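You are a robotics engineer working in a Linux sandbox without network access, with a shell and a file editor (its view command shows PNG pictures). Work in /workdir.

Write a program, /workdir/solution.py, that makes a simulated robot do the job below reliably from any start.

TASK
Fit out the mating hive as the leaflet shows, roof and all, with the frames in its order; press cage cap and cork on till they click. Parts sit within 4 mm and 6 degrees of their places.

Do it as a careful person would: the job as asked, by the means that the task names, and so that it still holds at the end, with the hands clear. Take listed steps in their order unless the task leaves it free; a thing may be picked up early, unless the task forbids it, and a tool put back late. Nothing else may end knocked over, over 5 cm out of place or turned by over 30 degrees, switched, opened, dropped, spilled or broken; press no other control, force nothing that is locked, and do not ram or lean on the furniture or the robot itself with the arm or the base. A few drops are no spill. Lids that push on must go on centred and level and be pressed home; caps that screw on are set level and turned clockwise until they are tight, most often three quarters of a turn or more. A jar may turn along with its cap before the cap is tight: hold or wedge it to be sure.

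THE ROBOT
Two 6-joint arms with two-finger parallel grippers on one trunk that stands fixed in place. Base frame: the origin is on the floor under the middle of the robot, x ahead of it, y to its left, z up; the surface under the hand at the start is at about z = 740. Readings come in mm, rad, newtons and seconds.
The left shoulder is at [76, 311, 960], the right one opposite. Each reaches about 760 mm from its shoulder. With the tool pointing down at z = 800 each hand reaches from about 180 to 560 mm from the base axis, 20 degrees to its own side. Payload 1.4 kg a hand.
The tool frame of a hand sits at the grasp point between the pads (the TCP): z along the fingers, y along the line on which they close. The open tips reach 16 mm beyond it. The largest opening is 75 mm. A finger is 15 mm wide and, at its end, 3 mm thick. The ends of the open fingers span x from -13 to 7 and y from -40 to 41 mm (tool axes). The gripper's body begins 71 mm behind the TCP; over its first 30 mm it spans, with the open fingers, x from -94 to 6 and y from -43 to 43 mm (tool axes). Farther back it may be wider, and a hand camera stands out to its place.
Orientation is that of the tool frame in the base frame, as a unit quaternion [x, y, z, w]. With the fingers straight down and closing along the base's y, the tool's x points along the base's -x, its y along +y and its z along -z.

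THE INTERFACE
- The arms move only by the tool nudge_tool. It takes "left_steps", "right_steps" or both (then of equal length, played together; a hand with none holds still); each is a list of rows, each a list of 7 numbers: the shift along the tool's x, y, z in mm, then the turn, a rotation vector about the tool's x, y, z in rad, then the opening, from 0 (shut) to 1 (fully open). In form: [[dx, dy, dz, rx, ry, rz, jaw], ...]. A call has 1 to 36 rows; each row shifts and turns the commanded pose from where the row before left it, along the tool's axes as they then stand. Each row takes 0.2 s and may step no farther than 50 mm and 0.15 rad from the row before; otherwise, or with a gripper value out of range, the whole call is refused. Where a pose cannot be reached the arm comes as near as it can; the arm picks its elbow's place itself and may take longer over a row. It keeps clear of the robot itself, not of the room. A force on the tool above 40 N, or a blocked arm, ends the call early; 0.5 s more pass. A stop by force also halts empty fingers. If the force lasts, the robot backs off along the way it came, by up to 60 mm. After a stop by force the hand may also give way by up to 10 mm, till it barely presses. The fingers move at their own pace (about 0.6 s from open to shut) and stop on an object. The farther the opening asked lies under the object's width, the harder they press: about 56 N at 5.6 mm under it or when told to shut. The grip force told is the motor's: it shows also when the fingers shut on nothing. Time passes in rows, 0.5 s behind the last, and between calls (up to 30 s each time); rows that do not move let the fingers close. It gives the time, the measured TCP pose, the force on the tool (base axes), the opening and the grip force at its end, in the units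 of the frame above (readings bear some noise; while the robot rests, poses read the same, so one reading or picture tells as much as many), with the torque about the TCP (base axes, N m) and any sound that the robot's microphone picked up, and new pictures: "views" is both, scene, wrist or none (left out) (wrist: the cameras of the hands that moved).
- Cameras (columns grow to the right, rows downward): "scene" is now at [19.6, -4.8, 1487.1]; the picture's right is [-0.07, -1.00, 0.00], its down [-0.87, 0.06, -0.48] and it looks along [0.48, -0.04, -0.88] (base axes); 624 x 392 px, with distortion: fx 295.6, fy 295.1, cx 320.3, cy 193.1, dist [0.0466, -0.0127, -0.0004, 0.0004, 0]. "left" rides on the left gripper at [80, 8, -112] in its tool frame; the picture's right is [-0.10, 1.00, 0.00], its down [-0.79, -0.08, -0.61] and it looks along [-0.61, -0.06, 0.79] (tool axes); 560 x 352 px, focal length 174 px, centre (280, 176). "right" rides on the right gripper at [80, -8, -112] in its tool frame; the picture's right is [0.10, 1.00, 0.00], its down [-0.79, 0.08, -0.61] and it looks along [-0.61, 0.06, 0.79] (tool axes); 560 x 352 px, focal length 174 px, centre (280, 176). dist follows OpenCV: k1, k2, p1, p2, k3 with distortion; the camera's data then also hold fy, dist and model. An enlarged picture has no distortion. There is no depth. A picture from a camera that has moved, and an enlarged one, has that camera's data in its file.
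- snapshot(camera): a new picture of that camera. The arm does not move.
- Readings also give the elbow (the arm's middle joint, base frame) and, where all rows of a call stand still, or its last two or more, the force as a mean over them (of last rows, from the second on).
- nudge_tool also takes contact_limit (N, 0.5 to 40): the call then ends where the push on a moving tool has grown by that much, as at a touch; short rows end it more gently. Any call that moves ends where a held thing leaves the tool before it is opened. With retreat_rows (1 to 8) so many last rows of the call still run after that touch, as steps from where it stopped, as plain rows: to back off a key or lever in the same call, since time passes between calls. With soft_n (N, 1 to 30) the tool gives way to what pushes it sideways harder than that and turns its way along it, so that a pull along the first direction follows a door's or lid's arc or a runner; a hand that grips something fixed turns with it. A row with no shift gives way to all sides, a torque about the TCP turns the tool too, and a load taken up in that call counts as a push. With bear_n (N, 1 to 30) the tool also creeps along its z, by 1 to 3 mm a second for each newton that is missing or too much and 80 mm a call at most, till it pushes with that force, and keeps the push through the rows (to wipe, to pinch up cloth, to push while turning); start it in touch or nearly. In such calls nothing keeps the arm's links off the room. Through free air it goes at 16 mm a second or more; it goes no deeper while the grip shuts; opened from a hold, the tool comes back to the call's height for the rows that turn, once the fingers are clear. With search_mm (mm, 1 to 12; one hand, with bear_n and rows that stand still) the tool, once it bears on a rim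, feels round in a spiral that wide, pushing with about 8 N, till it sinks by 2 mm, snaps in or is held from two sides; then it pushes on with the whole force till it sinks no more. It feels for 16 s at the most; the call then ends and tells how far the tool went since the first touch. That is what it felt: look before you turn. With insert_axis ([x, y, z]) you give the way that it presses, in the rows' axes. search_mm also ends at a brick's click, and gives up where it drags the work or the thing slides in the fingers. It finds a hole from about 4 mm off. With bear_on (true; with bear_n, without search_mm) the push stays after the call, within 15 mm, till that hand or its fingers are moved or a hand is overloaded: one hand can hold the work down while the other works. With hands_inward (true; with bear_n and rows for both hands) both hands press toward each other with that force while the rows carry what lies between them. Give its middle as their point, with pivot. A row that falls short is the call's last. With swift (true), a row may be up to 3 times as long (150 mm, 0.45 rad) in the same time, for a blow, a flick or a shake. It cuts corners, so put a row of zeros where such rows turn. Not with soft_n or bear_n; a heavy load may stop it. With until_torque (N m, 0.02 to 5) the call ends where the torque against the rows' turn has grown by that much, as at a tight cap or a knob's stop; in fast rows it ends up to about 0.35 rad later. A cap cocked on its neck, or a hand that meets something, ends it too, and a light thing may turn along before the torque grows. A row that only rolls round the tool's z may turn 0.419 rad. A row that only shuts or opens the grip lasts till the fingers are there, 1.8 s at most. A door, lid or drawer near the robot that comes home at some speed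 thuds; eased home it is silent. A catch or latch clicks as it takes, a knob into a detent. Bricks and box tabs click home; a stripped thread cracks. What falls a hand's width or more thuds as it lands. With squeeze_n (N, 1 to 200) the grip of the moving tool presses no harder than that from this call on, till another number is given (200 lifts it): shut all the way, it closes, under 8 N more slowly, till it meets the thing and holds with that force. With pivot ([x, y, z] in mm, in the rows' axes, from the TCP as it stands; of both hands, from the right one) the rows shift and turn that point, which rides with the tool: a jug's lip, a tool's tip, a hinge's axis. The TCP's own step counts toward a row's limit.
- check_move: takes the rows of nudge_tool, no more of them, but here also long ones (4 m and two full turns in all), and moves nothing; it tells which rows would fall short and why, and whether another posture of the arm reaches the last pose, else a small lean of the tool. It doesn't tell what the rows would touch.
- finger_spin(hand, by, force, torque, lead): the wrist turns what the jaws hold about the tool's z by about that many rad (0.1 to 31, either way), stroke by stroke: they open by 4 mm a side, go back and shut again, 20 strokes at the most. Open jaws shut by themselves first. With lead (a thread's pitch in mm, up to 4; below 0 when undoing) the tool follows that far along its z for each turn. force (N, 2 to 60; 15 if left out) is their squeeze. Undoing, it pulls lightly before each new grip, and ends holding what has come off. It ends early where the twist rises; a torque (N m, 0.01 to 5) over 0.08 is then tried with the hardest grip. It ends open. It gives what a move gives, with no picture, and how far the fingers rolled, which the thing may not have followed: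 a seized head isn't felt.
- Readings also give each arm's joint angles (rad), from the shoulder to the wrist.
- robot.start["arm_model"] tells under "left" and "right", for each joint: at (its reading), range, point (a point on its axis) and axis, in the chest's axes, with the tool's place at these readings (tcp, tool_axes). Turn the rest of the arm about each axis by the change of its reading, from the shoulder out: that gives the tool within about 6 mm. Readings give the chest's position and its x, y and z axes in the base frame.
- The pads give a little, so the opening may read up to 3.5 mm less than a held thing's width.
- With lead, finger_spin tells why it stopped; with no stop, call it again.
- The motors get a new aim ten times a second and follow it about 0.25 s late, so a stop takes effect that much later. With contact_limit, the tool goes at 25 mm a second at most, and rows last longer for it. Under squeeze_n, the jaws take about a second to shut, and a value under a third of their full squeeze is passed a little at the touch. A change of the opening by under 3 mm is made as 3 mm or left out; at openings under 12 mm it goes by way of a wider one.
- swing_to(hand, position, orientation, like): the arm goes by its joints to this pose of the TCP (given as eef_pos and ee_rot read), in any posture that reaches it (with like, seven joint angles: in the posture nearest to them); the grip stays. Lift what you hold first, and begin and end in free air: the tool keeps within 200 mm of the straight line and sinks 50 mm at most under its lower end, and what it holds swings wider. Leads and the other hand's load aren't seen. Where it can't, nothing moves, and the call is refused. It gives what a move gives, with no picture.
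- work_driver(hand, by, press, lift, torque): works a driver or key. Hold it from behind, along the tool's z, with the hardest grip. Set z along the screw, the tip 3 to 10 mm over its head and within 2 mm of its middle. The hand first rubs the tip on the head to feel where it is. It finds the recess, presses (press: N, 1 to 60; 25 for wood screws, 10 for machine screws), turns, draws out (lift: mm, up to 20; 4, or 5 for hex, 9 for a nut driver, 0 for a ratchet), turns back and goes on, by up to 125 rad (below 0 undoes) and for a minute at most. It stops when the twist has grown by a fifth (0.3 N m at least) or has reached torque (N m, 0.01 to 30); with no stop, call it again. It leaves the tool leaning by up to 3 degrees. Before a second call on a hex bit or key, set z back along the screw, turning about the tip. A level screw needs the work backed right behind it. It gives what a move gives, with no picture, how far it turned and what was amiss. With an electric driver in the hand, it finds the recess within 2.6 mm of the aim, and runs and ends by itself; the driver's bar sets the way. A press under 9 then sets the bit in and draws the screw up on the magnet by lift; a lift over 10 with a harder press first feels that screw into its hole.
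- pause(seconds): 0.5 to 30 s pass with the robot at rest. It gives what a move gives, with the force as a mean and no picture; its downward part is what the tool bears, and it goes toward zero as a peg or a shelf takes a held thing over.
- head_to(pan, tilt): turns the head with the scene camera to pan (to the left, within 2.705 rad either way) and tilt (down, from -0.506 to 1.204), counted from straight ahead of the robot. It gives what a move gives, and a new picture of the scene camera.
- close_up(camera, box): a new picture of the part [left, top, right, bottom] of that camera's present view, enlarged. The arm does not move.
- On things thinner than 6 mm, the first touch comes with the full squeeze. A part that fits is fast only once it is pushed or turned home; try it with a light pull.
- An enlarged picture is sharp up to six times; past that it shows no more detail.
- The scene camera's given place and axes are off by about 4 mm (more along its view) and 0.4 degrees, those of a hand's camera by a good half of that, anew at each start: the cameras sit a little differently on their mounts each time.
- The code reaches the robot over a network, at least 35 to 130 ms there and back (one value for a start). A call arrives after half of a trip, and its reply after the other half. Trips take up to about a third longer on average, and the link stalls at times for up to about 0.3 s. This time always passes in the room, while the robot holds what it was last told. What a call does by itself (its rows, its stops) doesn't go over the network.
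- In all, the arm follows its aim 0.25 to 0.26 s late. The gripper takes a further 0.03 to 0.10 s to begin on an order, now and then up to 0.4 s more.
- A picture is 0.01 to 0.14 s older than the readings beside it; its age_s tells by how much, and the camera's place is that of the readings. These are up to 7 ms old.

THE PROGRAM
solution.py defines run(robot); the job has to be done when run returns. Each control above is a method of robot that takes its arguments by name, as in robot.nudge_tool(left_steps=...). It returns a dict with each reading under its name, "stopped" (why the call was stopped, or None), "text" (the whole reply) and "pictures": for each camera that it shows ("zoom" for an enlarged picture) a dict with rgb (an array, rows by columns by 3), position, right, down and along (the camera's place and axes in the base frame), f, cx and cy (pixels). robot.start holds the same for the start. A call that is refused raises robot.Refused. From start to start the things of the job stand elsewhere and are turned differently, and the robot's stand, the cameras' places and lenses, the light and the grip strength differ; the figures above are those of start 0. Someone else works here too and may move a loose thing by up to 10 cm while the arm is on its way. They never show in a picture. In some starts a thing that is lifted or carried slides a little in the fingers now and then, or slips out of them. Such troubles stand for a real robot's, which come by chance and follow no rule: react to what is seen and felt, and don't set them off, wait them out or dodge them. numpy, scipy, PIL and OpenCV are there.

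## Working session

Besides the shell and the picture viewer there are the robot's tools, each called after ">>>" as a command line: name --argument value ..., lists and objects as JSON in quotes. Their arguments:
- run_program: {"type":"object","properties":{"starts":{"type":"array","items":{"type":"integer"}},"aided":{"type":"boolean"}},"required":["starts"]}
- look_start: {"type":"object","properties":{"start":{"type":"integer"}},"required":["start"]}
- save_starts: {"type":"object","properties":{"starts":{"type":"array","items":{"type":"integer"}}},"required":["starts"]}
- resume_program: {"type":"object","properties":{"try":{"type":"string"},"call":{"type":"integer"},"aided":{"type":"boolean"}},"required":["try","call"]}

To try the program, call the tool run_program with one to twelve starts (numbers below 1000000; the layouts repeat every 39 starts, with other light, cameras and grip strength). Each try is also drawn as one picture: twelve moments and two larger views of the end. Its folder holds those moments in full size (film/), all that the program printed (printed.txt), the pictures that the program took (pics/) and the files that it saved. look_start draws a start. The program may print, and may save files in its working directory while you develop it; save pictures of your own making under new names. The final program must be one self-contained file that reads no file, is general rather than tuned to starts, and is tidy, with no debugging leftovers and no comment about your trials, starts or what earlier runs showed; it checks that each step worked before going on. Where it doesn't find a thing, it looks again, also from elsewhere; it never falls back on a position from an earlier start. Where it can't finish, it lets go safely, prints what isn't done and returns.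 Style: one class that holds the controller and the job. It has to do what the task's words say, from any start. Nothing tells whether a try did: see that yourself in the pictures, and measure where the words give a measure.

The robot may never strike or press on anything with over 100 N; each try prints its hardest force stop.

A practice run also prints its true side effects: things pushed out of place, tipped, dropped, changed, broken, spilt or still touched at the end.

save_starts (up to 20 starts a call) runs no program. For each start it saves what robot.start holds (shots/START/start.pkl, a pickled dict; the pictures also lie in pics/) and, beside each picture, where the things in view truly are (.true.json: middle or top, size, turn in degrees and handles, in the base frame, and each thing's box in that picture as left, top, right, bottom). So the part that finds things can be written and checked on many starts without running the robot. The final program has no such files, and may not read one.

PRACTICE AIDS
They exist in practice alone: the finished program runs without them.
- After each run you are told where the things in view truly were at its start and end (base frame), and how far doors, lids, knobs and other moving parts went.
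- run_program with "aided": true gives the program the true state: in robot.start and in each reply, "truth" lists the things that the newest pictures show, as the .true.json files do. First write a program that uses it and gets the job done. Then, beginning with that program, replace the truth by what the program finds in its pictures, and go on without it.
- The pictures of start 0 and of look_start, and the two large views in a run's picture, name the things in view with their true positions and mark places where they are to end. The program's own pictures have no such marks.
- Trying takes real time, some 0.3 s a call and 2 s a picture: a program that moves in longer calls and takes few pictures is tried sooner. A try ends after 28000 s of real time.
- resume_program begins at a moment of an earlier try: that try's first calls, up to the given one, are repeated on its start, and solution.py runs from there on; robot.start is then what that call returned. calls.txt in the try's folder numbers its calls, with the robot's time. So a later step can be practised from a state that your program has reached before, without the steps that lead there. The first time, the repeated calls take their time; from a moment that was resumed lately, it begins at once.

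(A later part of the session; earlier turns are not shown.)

View /workdir/runs/004_start0/film.png

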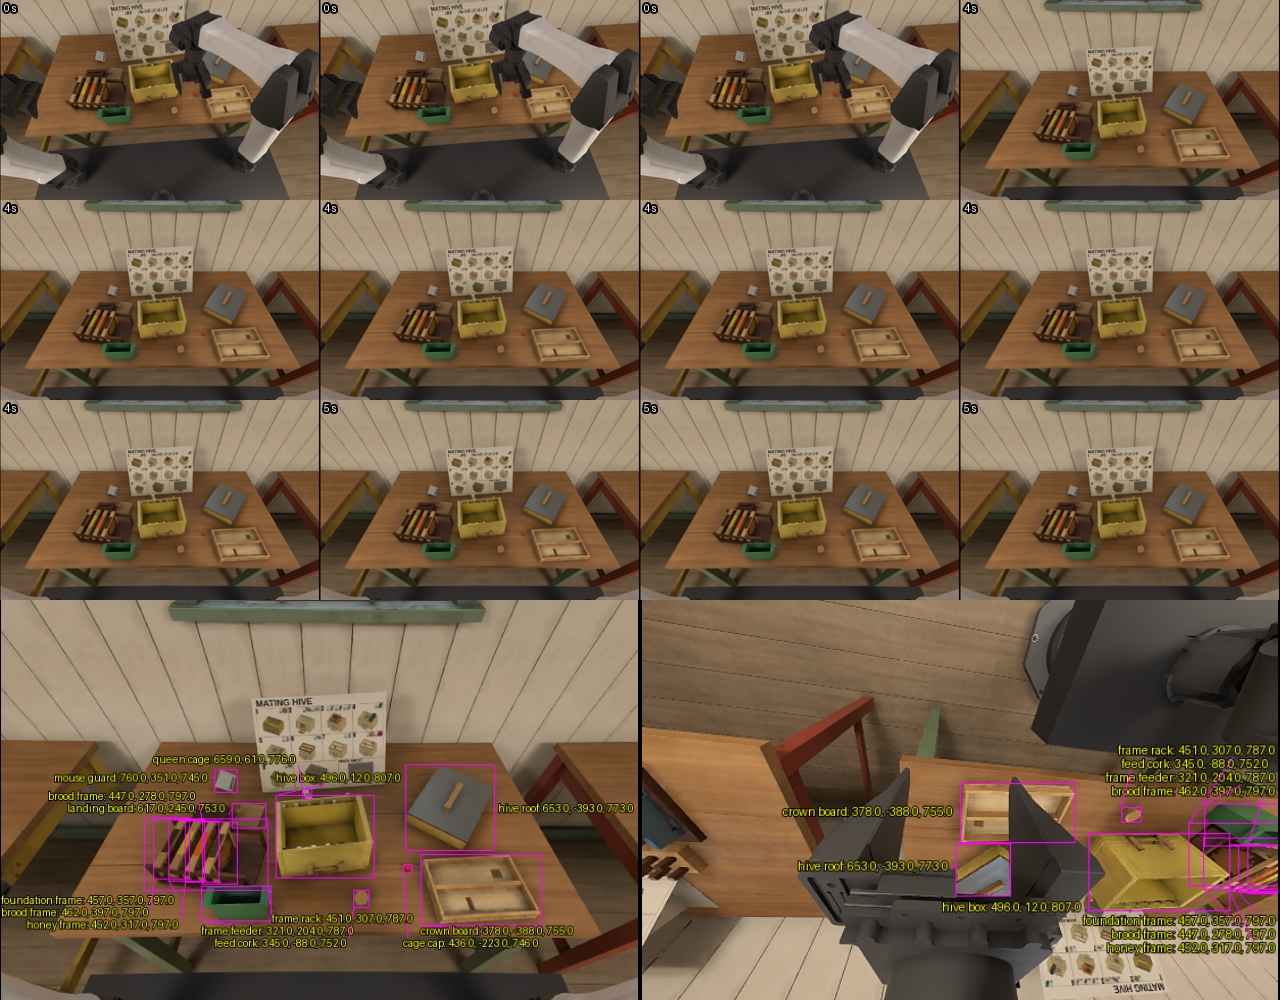

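View /workdir/runs/004_start0/pics/004_zoom.png

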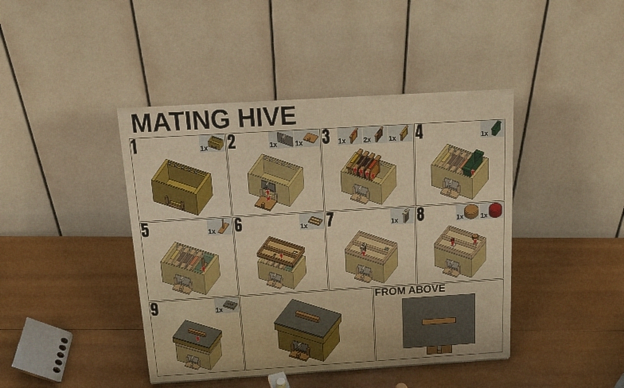

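View /workdir/runs/004_start0/pics/005_zoom.png

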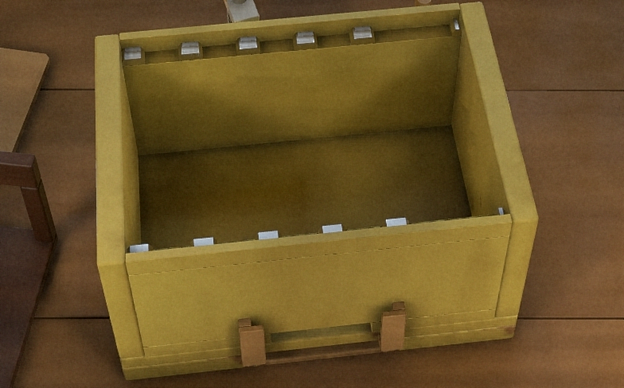

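```bash
cd /workdir; cat > tools/mont.py <<'E'
import sys,cv2,numpy as np
def mont(files,out,cols=2,scale=1.0,label=True):
    ims=[cv2.imread(f) if isinstance(f,str) else f for f in files]
    if scale!=1: ims=[cv2.resize(i,None,fx=scale,fy=scale,interpolation=cv2.INTER_CUBIC if scale>1 else cv2.INTER_AREA) for i in ims]
    h=max(i.shape[0] for i in ims);w=max(i.shape[1] for i in ims)
    rows=(len(ims)+cols-1)//cols
    M=np.zeros((rows*h,cols*w,3),np.uint8)
    for k,i in enumerate(ims):
        y,x=(k//cols)*h,(k%cols)*w
        M[y:y+i.shape[0],x:x+i.shape[1]]=i
        if label and isinstance(files[k],str):
            p=files[k].split('/')
            cv2.putText(M,(p[1].split('_')[-1] if len(p)>2 else '')+' '+p[-1][:-4],(x+3,y+12),0,0.42,(0,255,255),1)
    cv2.imwrite(out,M)
if __name__=='__main__':
    mont(sys.argv[4:],sys.argv[1],int(sys.argv[2]),float(sys.argv[3]))
E
P=runs/004_start0/pics; python3 tools/mont.py view/a.png 2 1 $P/0{06,07,08,12,14,15,16,17}_zoom.png
```

```text
(no output)
```

View /workdir/view/a.png

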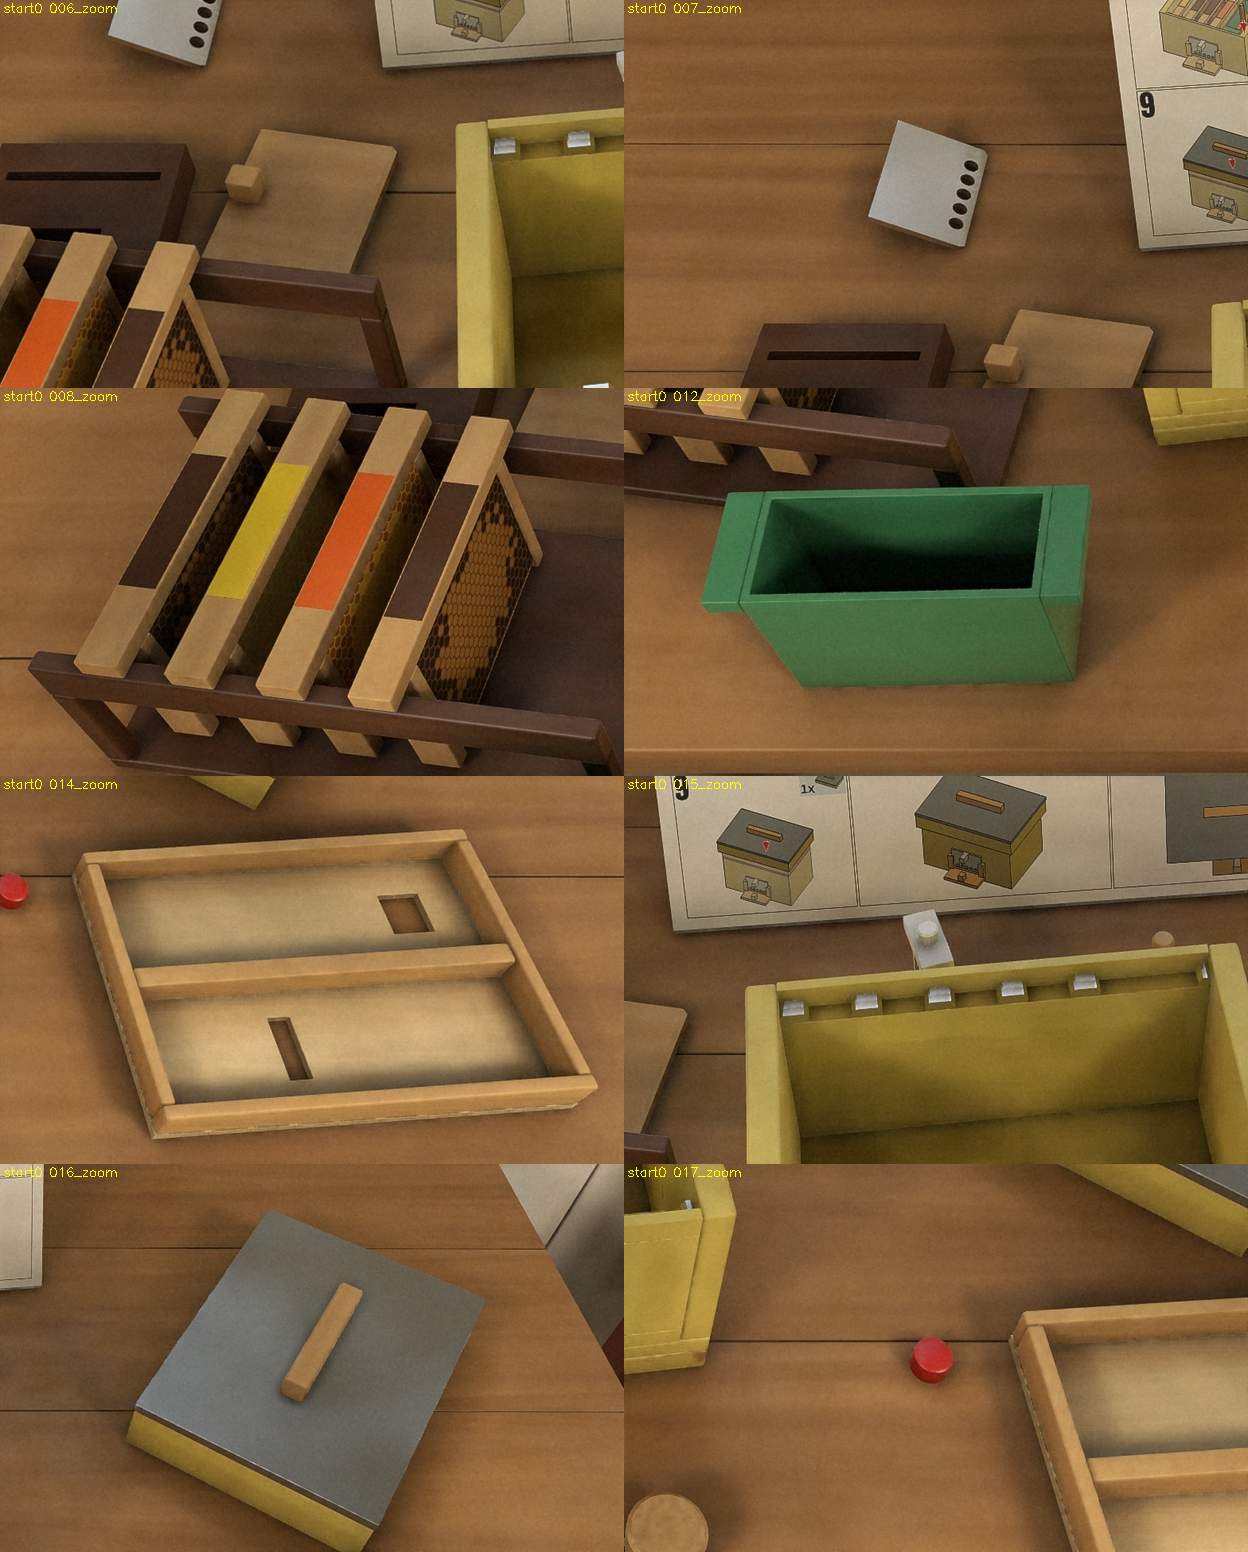

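```bash
cd /workdir; cat > solution.py <<'E'
import numpy as np, cv2, pickle, json
from scipy.spatial.transform import Rotation as R
def run(robot):
    s=robot.start
    r=robot.swing_to(hand='right',position=[150,-560,1000],orientation=[0,1,0,0])
    r=robot.swing_to(hand='left',position=[150,560,1000],orientation=[0,1,0,0])
    r=robot.head_to(pan=0,tilt=0.85)
    for y in (85,135):
        for x in (235,305):
            robot.close_up(camera='scene',box=[x,y,x+104,y+65])
E
```

```text
(no output)
```

>>> run_program --starts '[0,1]'

```text
start 0: the program ran to its end; ended at 4 s after 7 calls; force stops 0; side effects: none; picture: runs/005_start0/film.png
truly, at the start (base frame, mm): hive box middle [496.0, 12.0, 807.0], turned -83.0 degrees; landing board middle [617.0, 245.0, 753.0], turned 170.0 degrees; mouse guard middle [760.0, 351.0, 745.0], turned -179.0 degrees; foundation frame middle [457.0, 357.0, 797.0], turned -97.0 degrees; brood frame middle [447.0, 278.0, 797.0], turned -97.0 degrees; brood frame middle [462.0, 397.0, 797.0], turned -97.0 degrees; honey frame middle [452.0, 317.0, 797.0], turned -97.0 degrees; frame feeder middle [321.0, 204.0, 787.0], turned 1.0 degrees; feeder float middle [642.0, -65.0, 782.0], turned 1.0 degrees; crown board middle [378.0, -388.0, 755.0], turned -86.0 degrees; queen cage middle [659.0, 61.0, 776.0], turned 108.0 degrees; hive roof middle [653.0, -393.0, 773.0], turned -35.0 degrees; cage cap middle [436.0, -223.0, 746.0], turned 62.0 degrees; feed cork middle [345.0, -88.0, 752.0], turned -13.0 degrees; frame rack middle [451.0, 307.0, 787.0], turned -97.0 degrees; parts block middle [600.0, 360.0, 752.0], turned -90.0 degrees
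truly, at the end (base frame, mm): hive box middle [496.0, 12.0, 807.0], turned -83.0 degrees; landing board middle [617.0, 245.0, 753.0], turned 170.0 degrees; mouse guard middle [760.0, 351.0, 745.0], turned -179.0 degrees; foundation frame middle [457.0, 357.0, 797.0], turned -97.0 degrees; brood frame middle [447.0, 278.0, 797.0], turned -97.0 degrees; brood frame middle [462.0, 397.0, 797.0], turned -97.0 degrees; honey frame middle [452.0, 317.0, 797.0], turned -97.0 degrees; frame feeder middle [321.0, 204.0, 787.0], turned 1.0 degrees; feeder float middle [642.0, -65.0, 782.0], turned 1.0 degrees; crown board middle [378.0, -388.0, 755.0], turned -86.0 degrees; queen cage middle [659.0, 61.0, 776.0], turned 108.0 degrees; hive roof middle [653.0, -393.0, 773.0], turned -35.0 degrees; cage cap middle [436.0, -223.0, 746.0], turned 62.0 degrees; feed cork middle [345.0, -88.0, 752.0], turned -13.0 degrees; frame rack middle [451.0, 307.0, 787.0], turned -97.0 degrees

start 1: the program ran to its end; ended at 5 s after 7 calls; force stops 0; side effects: none; picture: runs/005_start1/film.png
truly, at the start (base frame, mm): hive box middle [578.0, -44.0, 807.0], turned -88.0 degrees; foundation frame middle [537.0, 336.0, 797.0], turned -89.0 degrees; brood frame middle [538.0, 256.0, 797.0], turned -89.0 degrees; brood frame middle [536.0, 376.0, 797.0], turned -89.0 degrees; honey frame middle [537.0, 296.0, 797.0], turned -89.0 degrees; frame feeder middle [539.0, 201.0, 797.0], turned -89.0 degrees; feeder float middle [434.0, -20.0, 782.0], turned 6.0 degrees; crown board middle [479.0, -369.0, 755.0], turned -89.0 degrees; queen cage middle [796.0, 139.0, 776.0], turned 23.0 degrees; hive roof middle [708.0, -384.0, 773.0], turned -97.0 degrees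; cage cap middle [380.0, 52.0, 746.0], turned 176.0 degrees; feed cork middle [442.0, -187.0, 752.0], turned -63.0 degrees; frame rack middle [538.0, 286.0, 787.0], turned -89.0 degrees
truly, at the end (base frame, mm): hive box middle [578.0, -44.0, 807.0], turned -88.0 degrees; foundation frame middle [537.0, 336.0, 797.0], turned -89.0 degrees; brood frame middle [538.0, 256.0, 797.0], turned -89.0 degrees; brood frame middle [536.0, 376.0, 797.0], turned -89.0 degrees; honey frame middle [537.0, 296.0, 797.0], turned -89.0 degrees; frame feeder middle [539.0, 201.0, 797.0], turned -89.0 degrees; feeder float middle [434.0, -20.0, 782.0], turned 6.0 degrees; crown board middle [479.0, -369.0, 755.0], turned -89.0 degrees; queen cage middle [796.0, 139.0, 776.0], turned 23.0 degrees; hive roof middle [708.0, -384.0, 773.0], turned -97.0 degrees; cage cap middle [380.0, 52.0, 746.0], turned 176.0 degrees; feed cork middle [442.0, -187.0, 752.0], turned -63.0 degrees
```

```bash
cd /workdir; P=runs/005_start0/pics; python3 tools/mont.py view/a.png 2 1.3 $P/00{4,5,6,7}_zoom.png; P=runs/005_start1/pics; python3 tools/mont.py view/b.png 2 1 $P/00{4,5}_zoom.png $P/003_scene.png
```

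```text
(no output)
```

View /workdir/view/a.png

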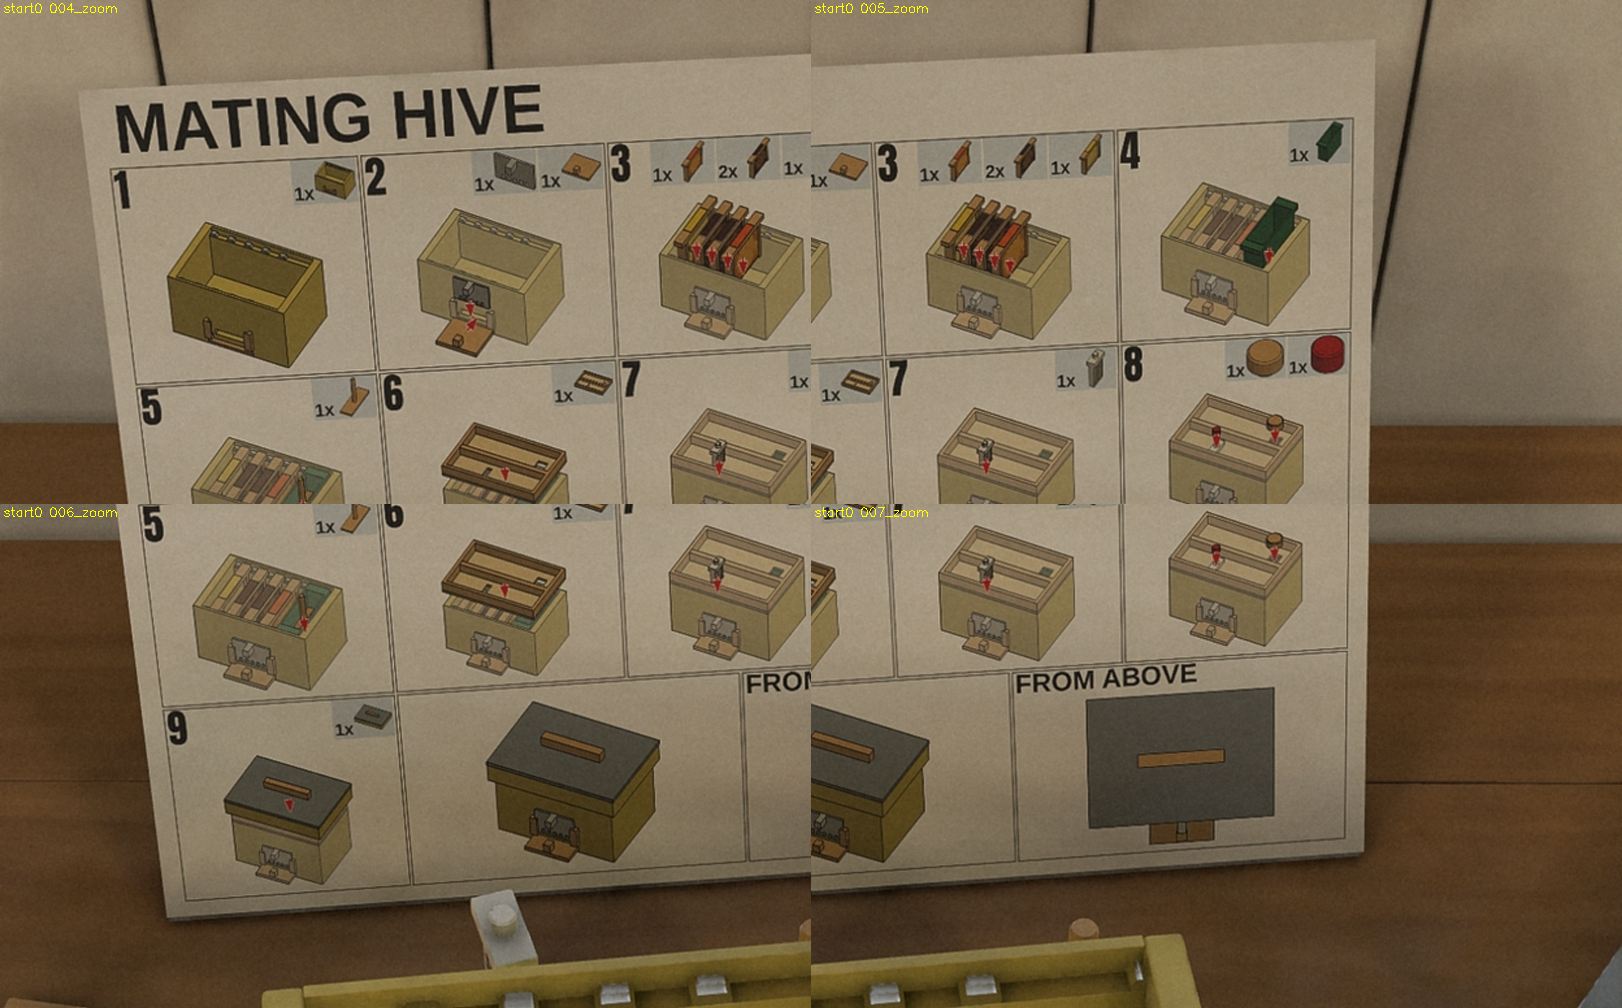

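View /workdir/view/b.png

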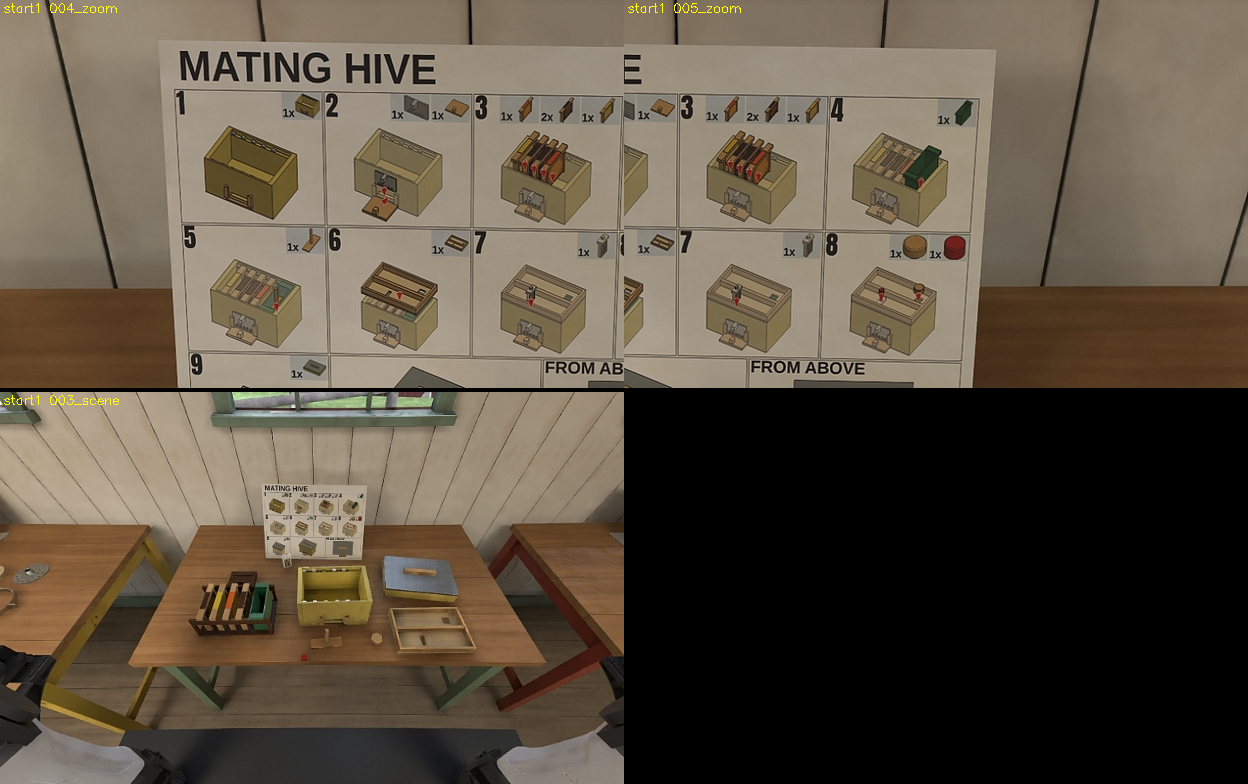

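```bash
cd /workdir; cat > tools/sum2.py <<'E'
import json,glob,sys
names=['hive box','mouse guard','landing board','parts block','frame feeder','feeder float','queen cage','cage cap','feed cork','crown board','hive roof','frame rack']
print(names)
for s in range(40):
    th={}
    for c in ['scene','left','right']:
        d=json.load(open(f'shots/{s}/pics/000_{c}.true.json'))
        for t in d['things']:
            th[t['name']]=t
    o=[]
    for n in names:
        if n in th:
            t=th[n]; c=t['centre']
            o.append('%d,%d'%(c[0],c[1])+(',%d'%c[2] if n in('mouse guard','landing board') or t['tilt'] else '')+('' if n in('cage cap','feed cork') else '/%d'%t['yaw'])+('t%d'%t['tilt'] if t['tilt'] else ''))
        else: o.append('-')
    print(s,'|'.join(o))
E
python3 tools/sum2.py
```

```text
['hive box', 'mouse guard', 'landing board', 'parts block', 'frame feeder', 'feeder float', 'queen cage', 'cage cap', 'feed cork', 'crown board', 'hive roof', 'frame rack']
0 496,12/-83|760,351,745/-179t60|617,245,753/170|600,360/-90|321,204/1|642,-65/1|659,61/108|436,-223|345,-88|378,-388/-86|653,-393/-35|451,307/-97
1 578,-44/-88|-|-|-|539,201/-89|434,-20/6|796,139/23|380,52|442,-187|479,-369/-89|708,-384/-97|538,286/-89
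2 469,-38/-89|-|561,196,753/-91|600,310/-90|363,173/-95|319,37/6|749,131/101|-|329,-109|380,-362/-91|619,-341/93|370,258/-95
3 470,-21/-21|459,441,745/-176t60|550,191,753/42|500,360/-90|430,514/-85|240,89/17|648,346/92|261,-38|254,-89|302,-318/-93|506,-317/-93|292,297/-88
4 609,-92/59|770,388,745/135t60|694,152,753/-119|-|393,58/-166|564,154/167|626,450/6|409,-150|407,-84|437,-410/-96|709,-425/17|440,276/-87
5 577,-67/95|541,258,745/106t60|680,192,753/66|-|403,-87/178|338,42/4|575,355/96|506,-274|332,-210|450,-450/-66|701,-433/-98|410,253/-87
6 528,-114/-92|739,1,745/-24t60|691,130,753/179|-|490,113/-97|367,-66/10|364,136/154|-|469,-290|436,-484/-93|655,-423/-85|500,198/-97
7 550,-111/-16|785,297,745/144t60|669,138,753/-76|600,260/-90|458,112/-83|373,-12/-3|657,343/-131|484,-289|319,-197|387,-471/-83|608,-424/-92|448,196/-83
8 501,-165/-83|689,296,745/-48t60|674,-7,753/-3|600,210/-90|348,-109/-8|645,-132/168|506,370/101|349,-294|318,-220|429,-467/-93|624,-458/-89|440,151/-86
9 409,9/-100|516,478,760/-114t29|477,230,753/93|461,443/-88|315,299/-86|236,149/128|589,183/51|605,-154|236,-18|304,-292/-88|555,-331/-7|309,383/-86
10 383,-87/-94|428,351,745/104t60|566,-30,753/-21|500,260/-90|289,101/-85|224,-114/21|269,356/-85|-|256,-261|301,-442/-75|583,-481/-148|282,186/-85
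11 393,-4/-87|567,98,745/-167t60|559,-82,753/-85|500,360/-90|319,222/-97|238,76/-162|197,303/-66|235,-97|221,-163|273,-326/-91|498,-320/-83|329,307/-97
12 543,-74/-98|757,136,745/-129t60|616,123,753/-161|600,260/-90|422,129/-79|330,-148/-5|-|396,-121|386,-251|395,-452/-88|616,-367/-84|406,212/-79
13 441,-139/-89|533,321,745/85t60|645,-6,753/-58|600,210/-90|405,86/-93|307,-281/170|684,184/-144|395,-334|307,-56|377,-499/-85|589,-441/-93|409,171/-93
14 476,-210/-9|647,226,745/-43t60|568,31,753/29|550,210/-90|378,79/-94|275,-83/-117|370,-36/63|505,-372|468,-34|354,-468/-85|559,-552/-92|383,164/-94
15 365,-79/-3|750,344,745/137t60|595,25,753/-17|550,360/-90|435,102/-70|287,92/19|622,133/-140|-|641,-77|360,-324/-93|596,-360/2|363,337/-68
16 568,-132/-93|651,102,745/-51t60|761,62,753/104|-|518,68/-89|421,-74/-20|733,-81/-25|497,-314|437,-300|477,-472/-94|686,-485/-85|517,153/-89
17 464,-40/95|470,436,745/-144t60|658,148,753/169|600,310/-90|656,-5/164|301,140/176|556,146/174|348,-208|325,-2|380,-377/-92|609,-350/-95|433,240/-83
18 588,-62/-95|730,394,745/-97t60|634,175,753/55|-|445,162/-93|439,-129/-165|329,378/-154|344,66|389,-19|390,-391/-80|618,-367/-89|450,247/-93
19 508,60/166|495,257,745/-76t60|660,238,753/-12|550,410/-90|329,295/-86|276,116/45|447,399/-45|317,-124|330,-53|308,-360/-88|520,-292/-100|323,380/-86
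20 436,50/-90|428,572,745/158t60|545,288,753/-9|550,410/-90|370,265/-88|295,87/-1|530,500/41|363,-111|258,177|325,-298/-91|546,-264/-99|367,350/-88
21 608,-37/166|667,252,745/-83t60|696,138,753/2|-|457,489/-103|408,26/7|580,506/63|416,-203|418,-129|425,-360/-94|640,-336/-95|431,255/-93
22 489,-10/-86|665,462,745/43t60|578,219,753/-44|600,360/-90|424,250/-83|323,-14/91|415,502/-86|380,-207|-|381,-372/-92|594,-324/-93|414,335/-83
23 463,30/-15|688,463,745/157t60|473,256,753/86|500,410/-90|306,283/-99|263,84/39|595,373/-131|299,-26|348,-190|259,-369/-90|559,-309/173|318,368/-99
24 443,-44/-98|391,479,745/175t60|581,183,753/-131|550,310/-90|370,163/-94|600,-37/15|728,283/-160|305,54|277,-159|356,-385/87|566,-340/-98|375,248/-94
25 490,-87/171|378,441,745/-103t60|549,201,753/177|550,310/-90|447,67/94|321,55/1|618,98/-110|319,-34|286,-157|342,-368/-87|547,-353/-86|370,250/-90
26 450,-59/-94|627,197,745/-2t60|631,-66,753/-120|-|376,157/-84|301,-95/-6|689,303/-175|331,-251|590,51|321,-422/-90|544,-338/-91|367,241/-84
27 627,30/-174|639,472,745/91t60|706,215,753/-5|-|418,215/-91|407,80/-29|554,220/162|442,-40|362,-210|465,-389/-86|667,-228/-90|420,300/-91
28 620,-50/156|798,279,745/7t60|673,192,753/-163|-|443,193/-98|406,68/8|584,363/163|435,-59|411,-164|448,-417/-76|675,-324/-89|455,277/-98
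29 434,-48/-90|-|582,79,753/94|550,310/-90|368,153/-103|278,-96/151|297,412/-44|-|332,-273|320,-463/93|534,-331/-82|387,236/-103
30 543,36/16|720,292,745/118t60|612,228,753/-81|-|445,257/-76|370,-146/-78|704,369/151|378,-67|342,-2|390,-355/-89|633,-265/-91|424,340/-76
31 386,-28/-91|634,291,745/-84t60|555,140,753/-99|500,310/-90|541,-24/-160|253,-38/0|468,163/-140|316,-186|267,-221|278,-402/-90|513,-322/-90|307,286/-84
32 342,-104/177|410,421,745/108t60|472,98,753/40|500,310/-90|273,190/-90|564,-176/-145|651,209/148|488,-236|362,93|296,-359/-89|579,-446/20|273,275/-90
33 445,-66/-165|620,257,745/-151t60|564,159,753/-164|525,283/-89|344,203/-74|239,15/86|607,369/121|255,-193|237,-59|271,-410/-90|498,-377/-92|320,285/-74
34 451,-108/-90|643,315,745/156t60|533,109,753/100|551,316/-106|359,134/-93|329,-86/-2|251,95/18|282,-156|298,15|334,-437/-95|566,-414/-91|363,219/-93
35 424,59/-95|674,452,745/-147t60|581,279,753/-144|550,410/-90|397,290/-87|280,-7/-4|597,115/-147|-|368,-128|352,-403/-99|574,-273/-93|392,375/-87
36 487,-81/-87|700,215,745/-126t60|657,-27,753/163|600,260/-90|483,414/-113|342,-68/-10|638,138/12|-|338,-187|374,-400/-87|624,-398/-86|419,192/-95
37 514,-51/174|464,136,745/174t60|560,224,753/-94|550,360/-90|334,483/-102|305,59/113|572,106/-137|307,141|303,-37|335,-310/-91|555,-358/103|370,300/-90
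38 485,-100/-90|561,137,745/155t60|680,33,753/-1|600,260/-90|420,113/-89|325,-46/-89|300,46/37|-|335,-187|380,-383/-86|652,-521/26|419,198/-89
39 496,12/-83|760,351,745/-179t60|617,245,753/170|600,360/-90|321,204/1|642,-65/1|659,61/108|436,-223|345,-88|378,-388/-86|653,-393/-35|451,307/-97
```

```bash
cd /workdir; cat > solution.py <<'E'
import numpy as np, cv2, pickle, json, os, time
def run(robot):
    s=robot.start
    print(os.getcwd(), os.listdir('.'), os.cpu_count())
    t=time.time(); a=np.random.rand(600,600); a@a; cv2.GaussianBlur(np.random.rand(2000,2000),(0,0),5); print(time.time()-t)
    r=robot.swing_to(hand='right',position=[130,-560,1000],orientation=[0,1,0,0])
    r=robot.swing_to(hand='left',position=[130,560,1000],orientation=[0,1,0,0])
    r=robot.head_to(pan=0,tilt=0.95)
    out=[r]
    for y in (75,180):
        for x in (70,230,390):
            out.append(robot.close_up(camera='scene',box=[x,y,x+176,y+110]))
    pickle.dump(dict(start={k:v for k,v in s.items() if k!='pictures'},out=out),open('data.pkl','wb'))
E
```

```text
(no output)
```

>>> run_program --starts '[1,2,9]' --aided true

```text
start 1: the program ran to its end; ended at 5 s after 9 calls; force stops 0; side effects: none; picture: runs/006_start1/film.png
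truly, at the start (base frame, mm): hive box middle [578.0, -44.0, 807.0], turned -88.0 degrees; foundation frame middle [537.0, 336.0, 797.0], turned -89.0 degrees; brood frame middle [538.0, 256.0, 797.0], turned -89.0 degrees; brood frame middle [536.0, 376.0, 797.0], turned -89.0 degrees; honey frame middle [537.0, 296.0, 797.0], turned -89.0 degrees; frame feeder middle [539.0, 201.0, 797.0], turned -89.0 degrees; feeder float middle [434.0, -20.0, 782.0], turned 6.0 degrees; crown board middle [479.0, -369.0, 755.0], turned -89.0 degrees; queen cage middle [796.0, 139.0, 776.0], turned 23.0 degrees; hive roof middle [708.0, -384.0, 773.0], turned -97.0 degrees; cage cap middle [380.0, 52.0, 746.0], turned 176.0 degrees; feed cork middle [442.0, -187.0, 752.0], turned -63.0 degrees; frame rack middle [538.0, 286.0, 787.0], turned -89.0 degrees
truly, at the end (base frame, mm): hive box middle [578.0, -44.0, 807.0], turned -88.0 degrees; foundation frame middle [537.0, 336.0, 797.0], turned -89.0 degrees; brood frame middle [538.0, 256.0, 797.0], turned -89.0 degrees; brood frame middle [536.0, 376.0, 797.0], turned -89.0 degrees; honey frame middle [537.0, 296.0, 797.0], turned -89.0 degrees; frame feeder middle [539.0, 201.0, 797.0], turned -89.0 degrees; feeder float middle [434.0, -20.0, 782.0], turned 6.0 degrees; crown board middle [479.0, -369.0, 755.0], turned -89.0 degrees; queen cage middle [796.0, 139.0, 776.0], turned 23.0 degrees; hive roof middle [708.0, -384.0, 773.0], turned -97.0 degrees; cage cap middle [380.0, 52.0, 746.0], turned 176.0 degrees; feed cork middle [442.0, -187.0, 752.0], turned -63.0 degrees
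/workdir/runs/006_start1 ['.link', 'solution.py', 'printed.txt', 'pics'] 2
0.17487430572509766

start 2: the program ran to its end; ended at 5 s after 9 calls; force stops 0; side effects: none; picture: runs/006_start2/film.png
truly, at the start (base frame, mm): hive box middle [469.0, -38.0, 807.0], turned -89.0 degrees; landing board middle [561.0, 196.0, 753.0], turned -91.0 degrees; foundation frame middle [375.0, 308.0, 797.0], turned -95.0 degrees; brood frame middle [368.0, 228.0, 797.0], turned -95.0 degrees; brood frame middle [378.0, 348.0, 797.0], turned -95.0 degrees; honey frame middle [371.0, 268.0, 797.0], turned -95.0 degrees; frame feeder middle [363.0, 173.0, 797.0], turned -95.0 degrees; feeder float middle [319.0, 37.0, 782.0], turned 6.0 degrees; crown board middle [380.0, -362.0, 755.0], turned -91.0 degrees; queen cage middle [749.0, 131.0, 776.0], turned 101.0 degrees; hive roof middle [619.0, -341.0, 773.0], turned 93.0 degrees; feed cork middle [329.0, -109.0, 752.0], turned -165.0 degrees; frame rack middle [370.0, 258.0, 787.0], turned -95.0 degrees; parts block middle [600.0, 310.0, 752.0], turned -90.0 degrees
truly, at the end (base frame, mm): hive box middle [469.0, -38.0, 807.0], turned -89.0 degrees; landing board middle [561.0, 196.0, 753.0], turned -91.0 degrees; foundation frame middle [375.0, 308.0, 797.0], turned -95.0 degrees; brood frame middle [368.0, 228.0, 797.0], turned -95.0 degrees; brood frame middle [378.0, 348.0, 797.0], turned -95.0 degrees; honey frame middle [371.0, 268.0, 797.0], turned -95.0 degrees; frame feeder middle [363.0, 173.0, 797.0], turned -95.0 degrees; feeder float middle [319.0, 37.0, 782.0], turned 6.0 degrees; crown board middle [380.0, -362.0, 755.0], turned -91.0 degrees; queen cage middle [749.0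, 131.0, 776.0], turned 101.0 degrees; hive roof middle [619.0, -341.0, 773.0], turned 93.0 degrees; feed cork middle [329.0, -109.0, 752.0], turned -165.0 degrees
/workdir/runs/006_start2 ['.link', 'solution.py', 'printed.txt', 'pics'] 2
0.17572307586669922

start 9: the program ran to its end; ended at 5 s after 9 calls; force stops 0; side effects: none; picture: runs/006_start9/film.png
truly, at the start (base frame, mm): hive box middle [409.0, 9.0, 807.0], turned -100.0 degrees; landing board middle [477.0, 230.0, 753.0], turned 93.0 degrees; mouse guard middle [516.0, 478.0, 760.0], turned -114.0 degrees; foundation frame middle [305.0, 433.0, 797.0], turned -86.0 degrees; brood frame middle [311.0, 353.0, 797.0], turned -86.0 degrees; brood frame middle [303.0, 473.0, 797.0], turned -86.0 degrees; honey frame middle [308.0, 393.0, 797.0], turned -86.0 degrees; frame feeder middle [315.0, 299.0, 797.0], turned -86.0 degrees; feeder float middle [236.0, 149.0, 782.0], turned 128.0 degrees; crown board middle [304.0, -292.0, 755.0], turned -88.0 degrees; queen cage middle [589.0, 183.0, 776.0], turned 51.0 degrees; hive roof middle [555.0, -331.0, 773.0], turned -7.0 degrees; cage cap middle [605.0, -154.0, 746.0], turned 107.0 degrees; feed cork middle [236.0, -18.0, 752.0], turned -166.0 degrees; frame rack middle [309.0, 383.0, 787.0], turned -86.0 degrees; parts block middle [461.0, 443.0, 752.0], turned -88.0 degrees
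truly, at the end (base frame, mm): hive box middle [409.0, 9.0, 807.0], turned -100.0 degrees; landing board middle [477.0, 230.0, 753.0], turned 93.0 degrees; mouse guard middle [516.0, 478.0, 760.0], turned -114.0 degrees; foundation frame middle [305.0, 433.0, 797.0], turned -86.0 degrees; brood frame middle [311.0, 353.0, 797.0], turned -86.0 degrees; brood frame middle [303.0, 473.0, 797.0], turned -86.0 degrees; honey frame middle [308.0, 393.0, 797.0], turned -86.0 degrees; frame feeder middle [315.0, 299.0, 797.0], turned -86.0 degrees; feeder float middle [236.0, 149.0, 782.0], turned 128.0 degrees; crown board middle [304.0, -292.0, 755.0], turned -88.0 degrees; queen cage middle [589.0, 183.0, 776.0], turned 51.0 degrees; hive roof middle [555.0, -331.0, 773.0], turned -7.0 degrees; cage cap middle [605.0, -154.0, 746.0], turned 107.0 degrees; feed cork middle [236.0, -18.0, 752.0], turned -166.0 degrees; frame rack middle [309.0, 383.0, 787.0], turned -86.0 degrees; parts block middle [461.0, 443.0, 752.0], turned -88.0 degrees
/workdir/runs/006_start9 ['.link', 'solution.py', 'printed.txt', 'pics'] 2
0.20533084869384766
```

```bash
cd /workdir; ls runs runs/006_start1; cat runs/006_start1/printed.txt; P=runs/006_start1/pics; python3 tools/mont.py view/a.png 3 0.85 $P/00{4,5,6,7,8,9}_zoom.png runs/006_start{2,9}/pics/00{4,5}_zoom.png runs/006_start9/pics/003_scene.png
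```

```text
runs:
002_start1
004_start0
005_start0
005_start1
006_start1
006_start2
006_start9

runs/006_start1:
calls.txt
data.pkl
film
film.png
pics
printed.txt
solution.py
/workdir/runs/006_start1 ['.link', 'solution.py', 'printed.txt', 'pics'] 2
0.17487430572509766
```

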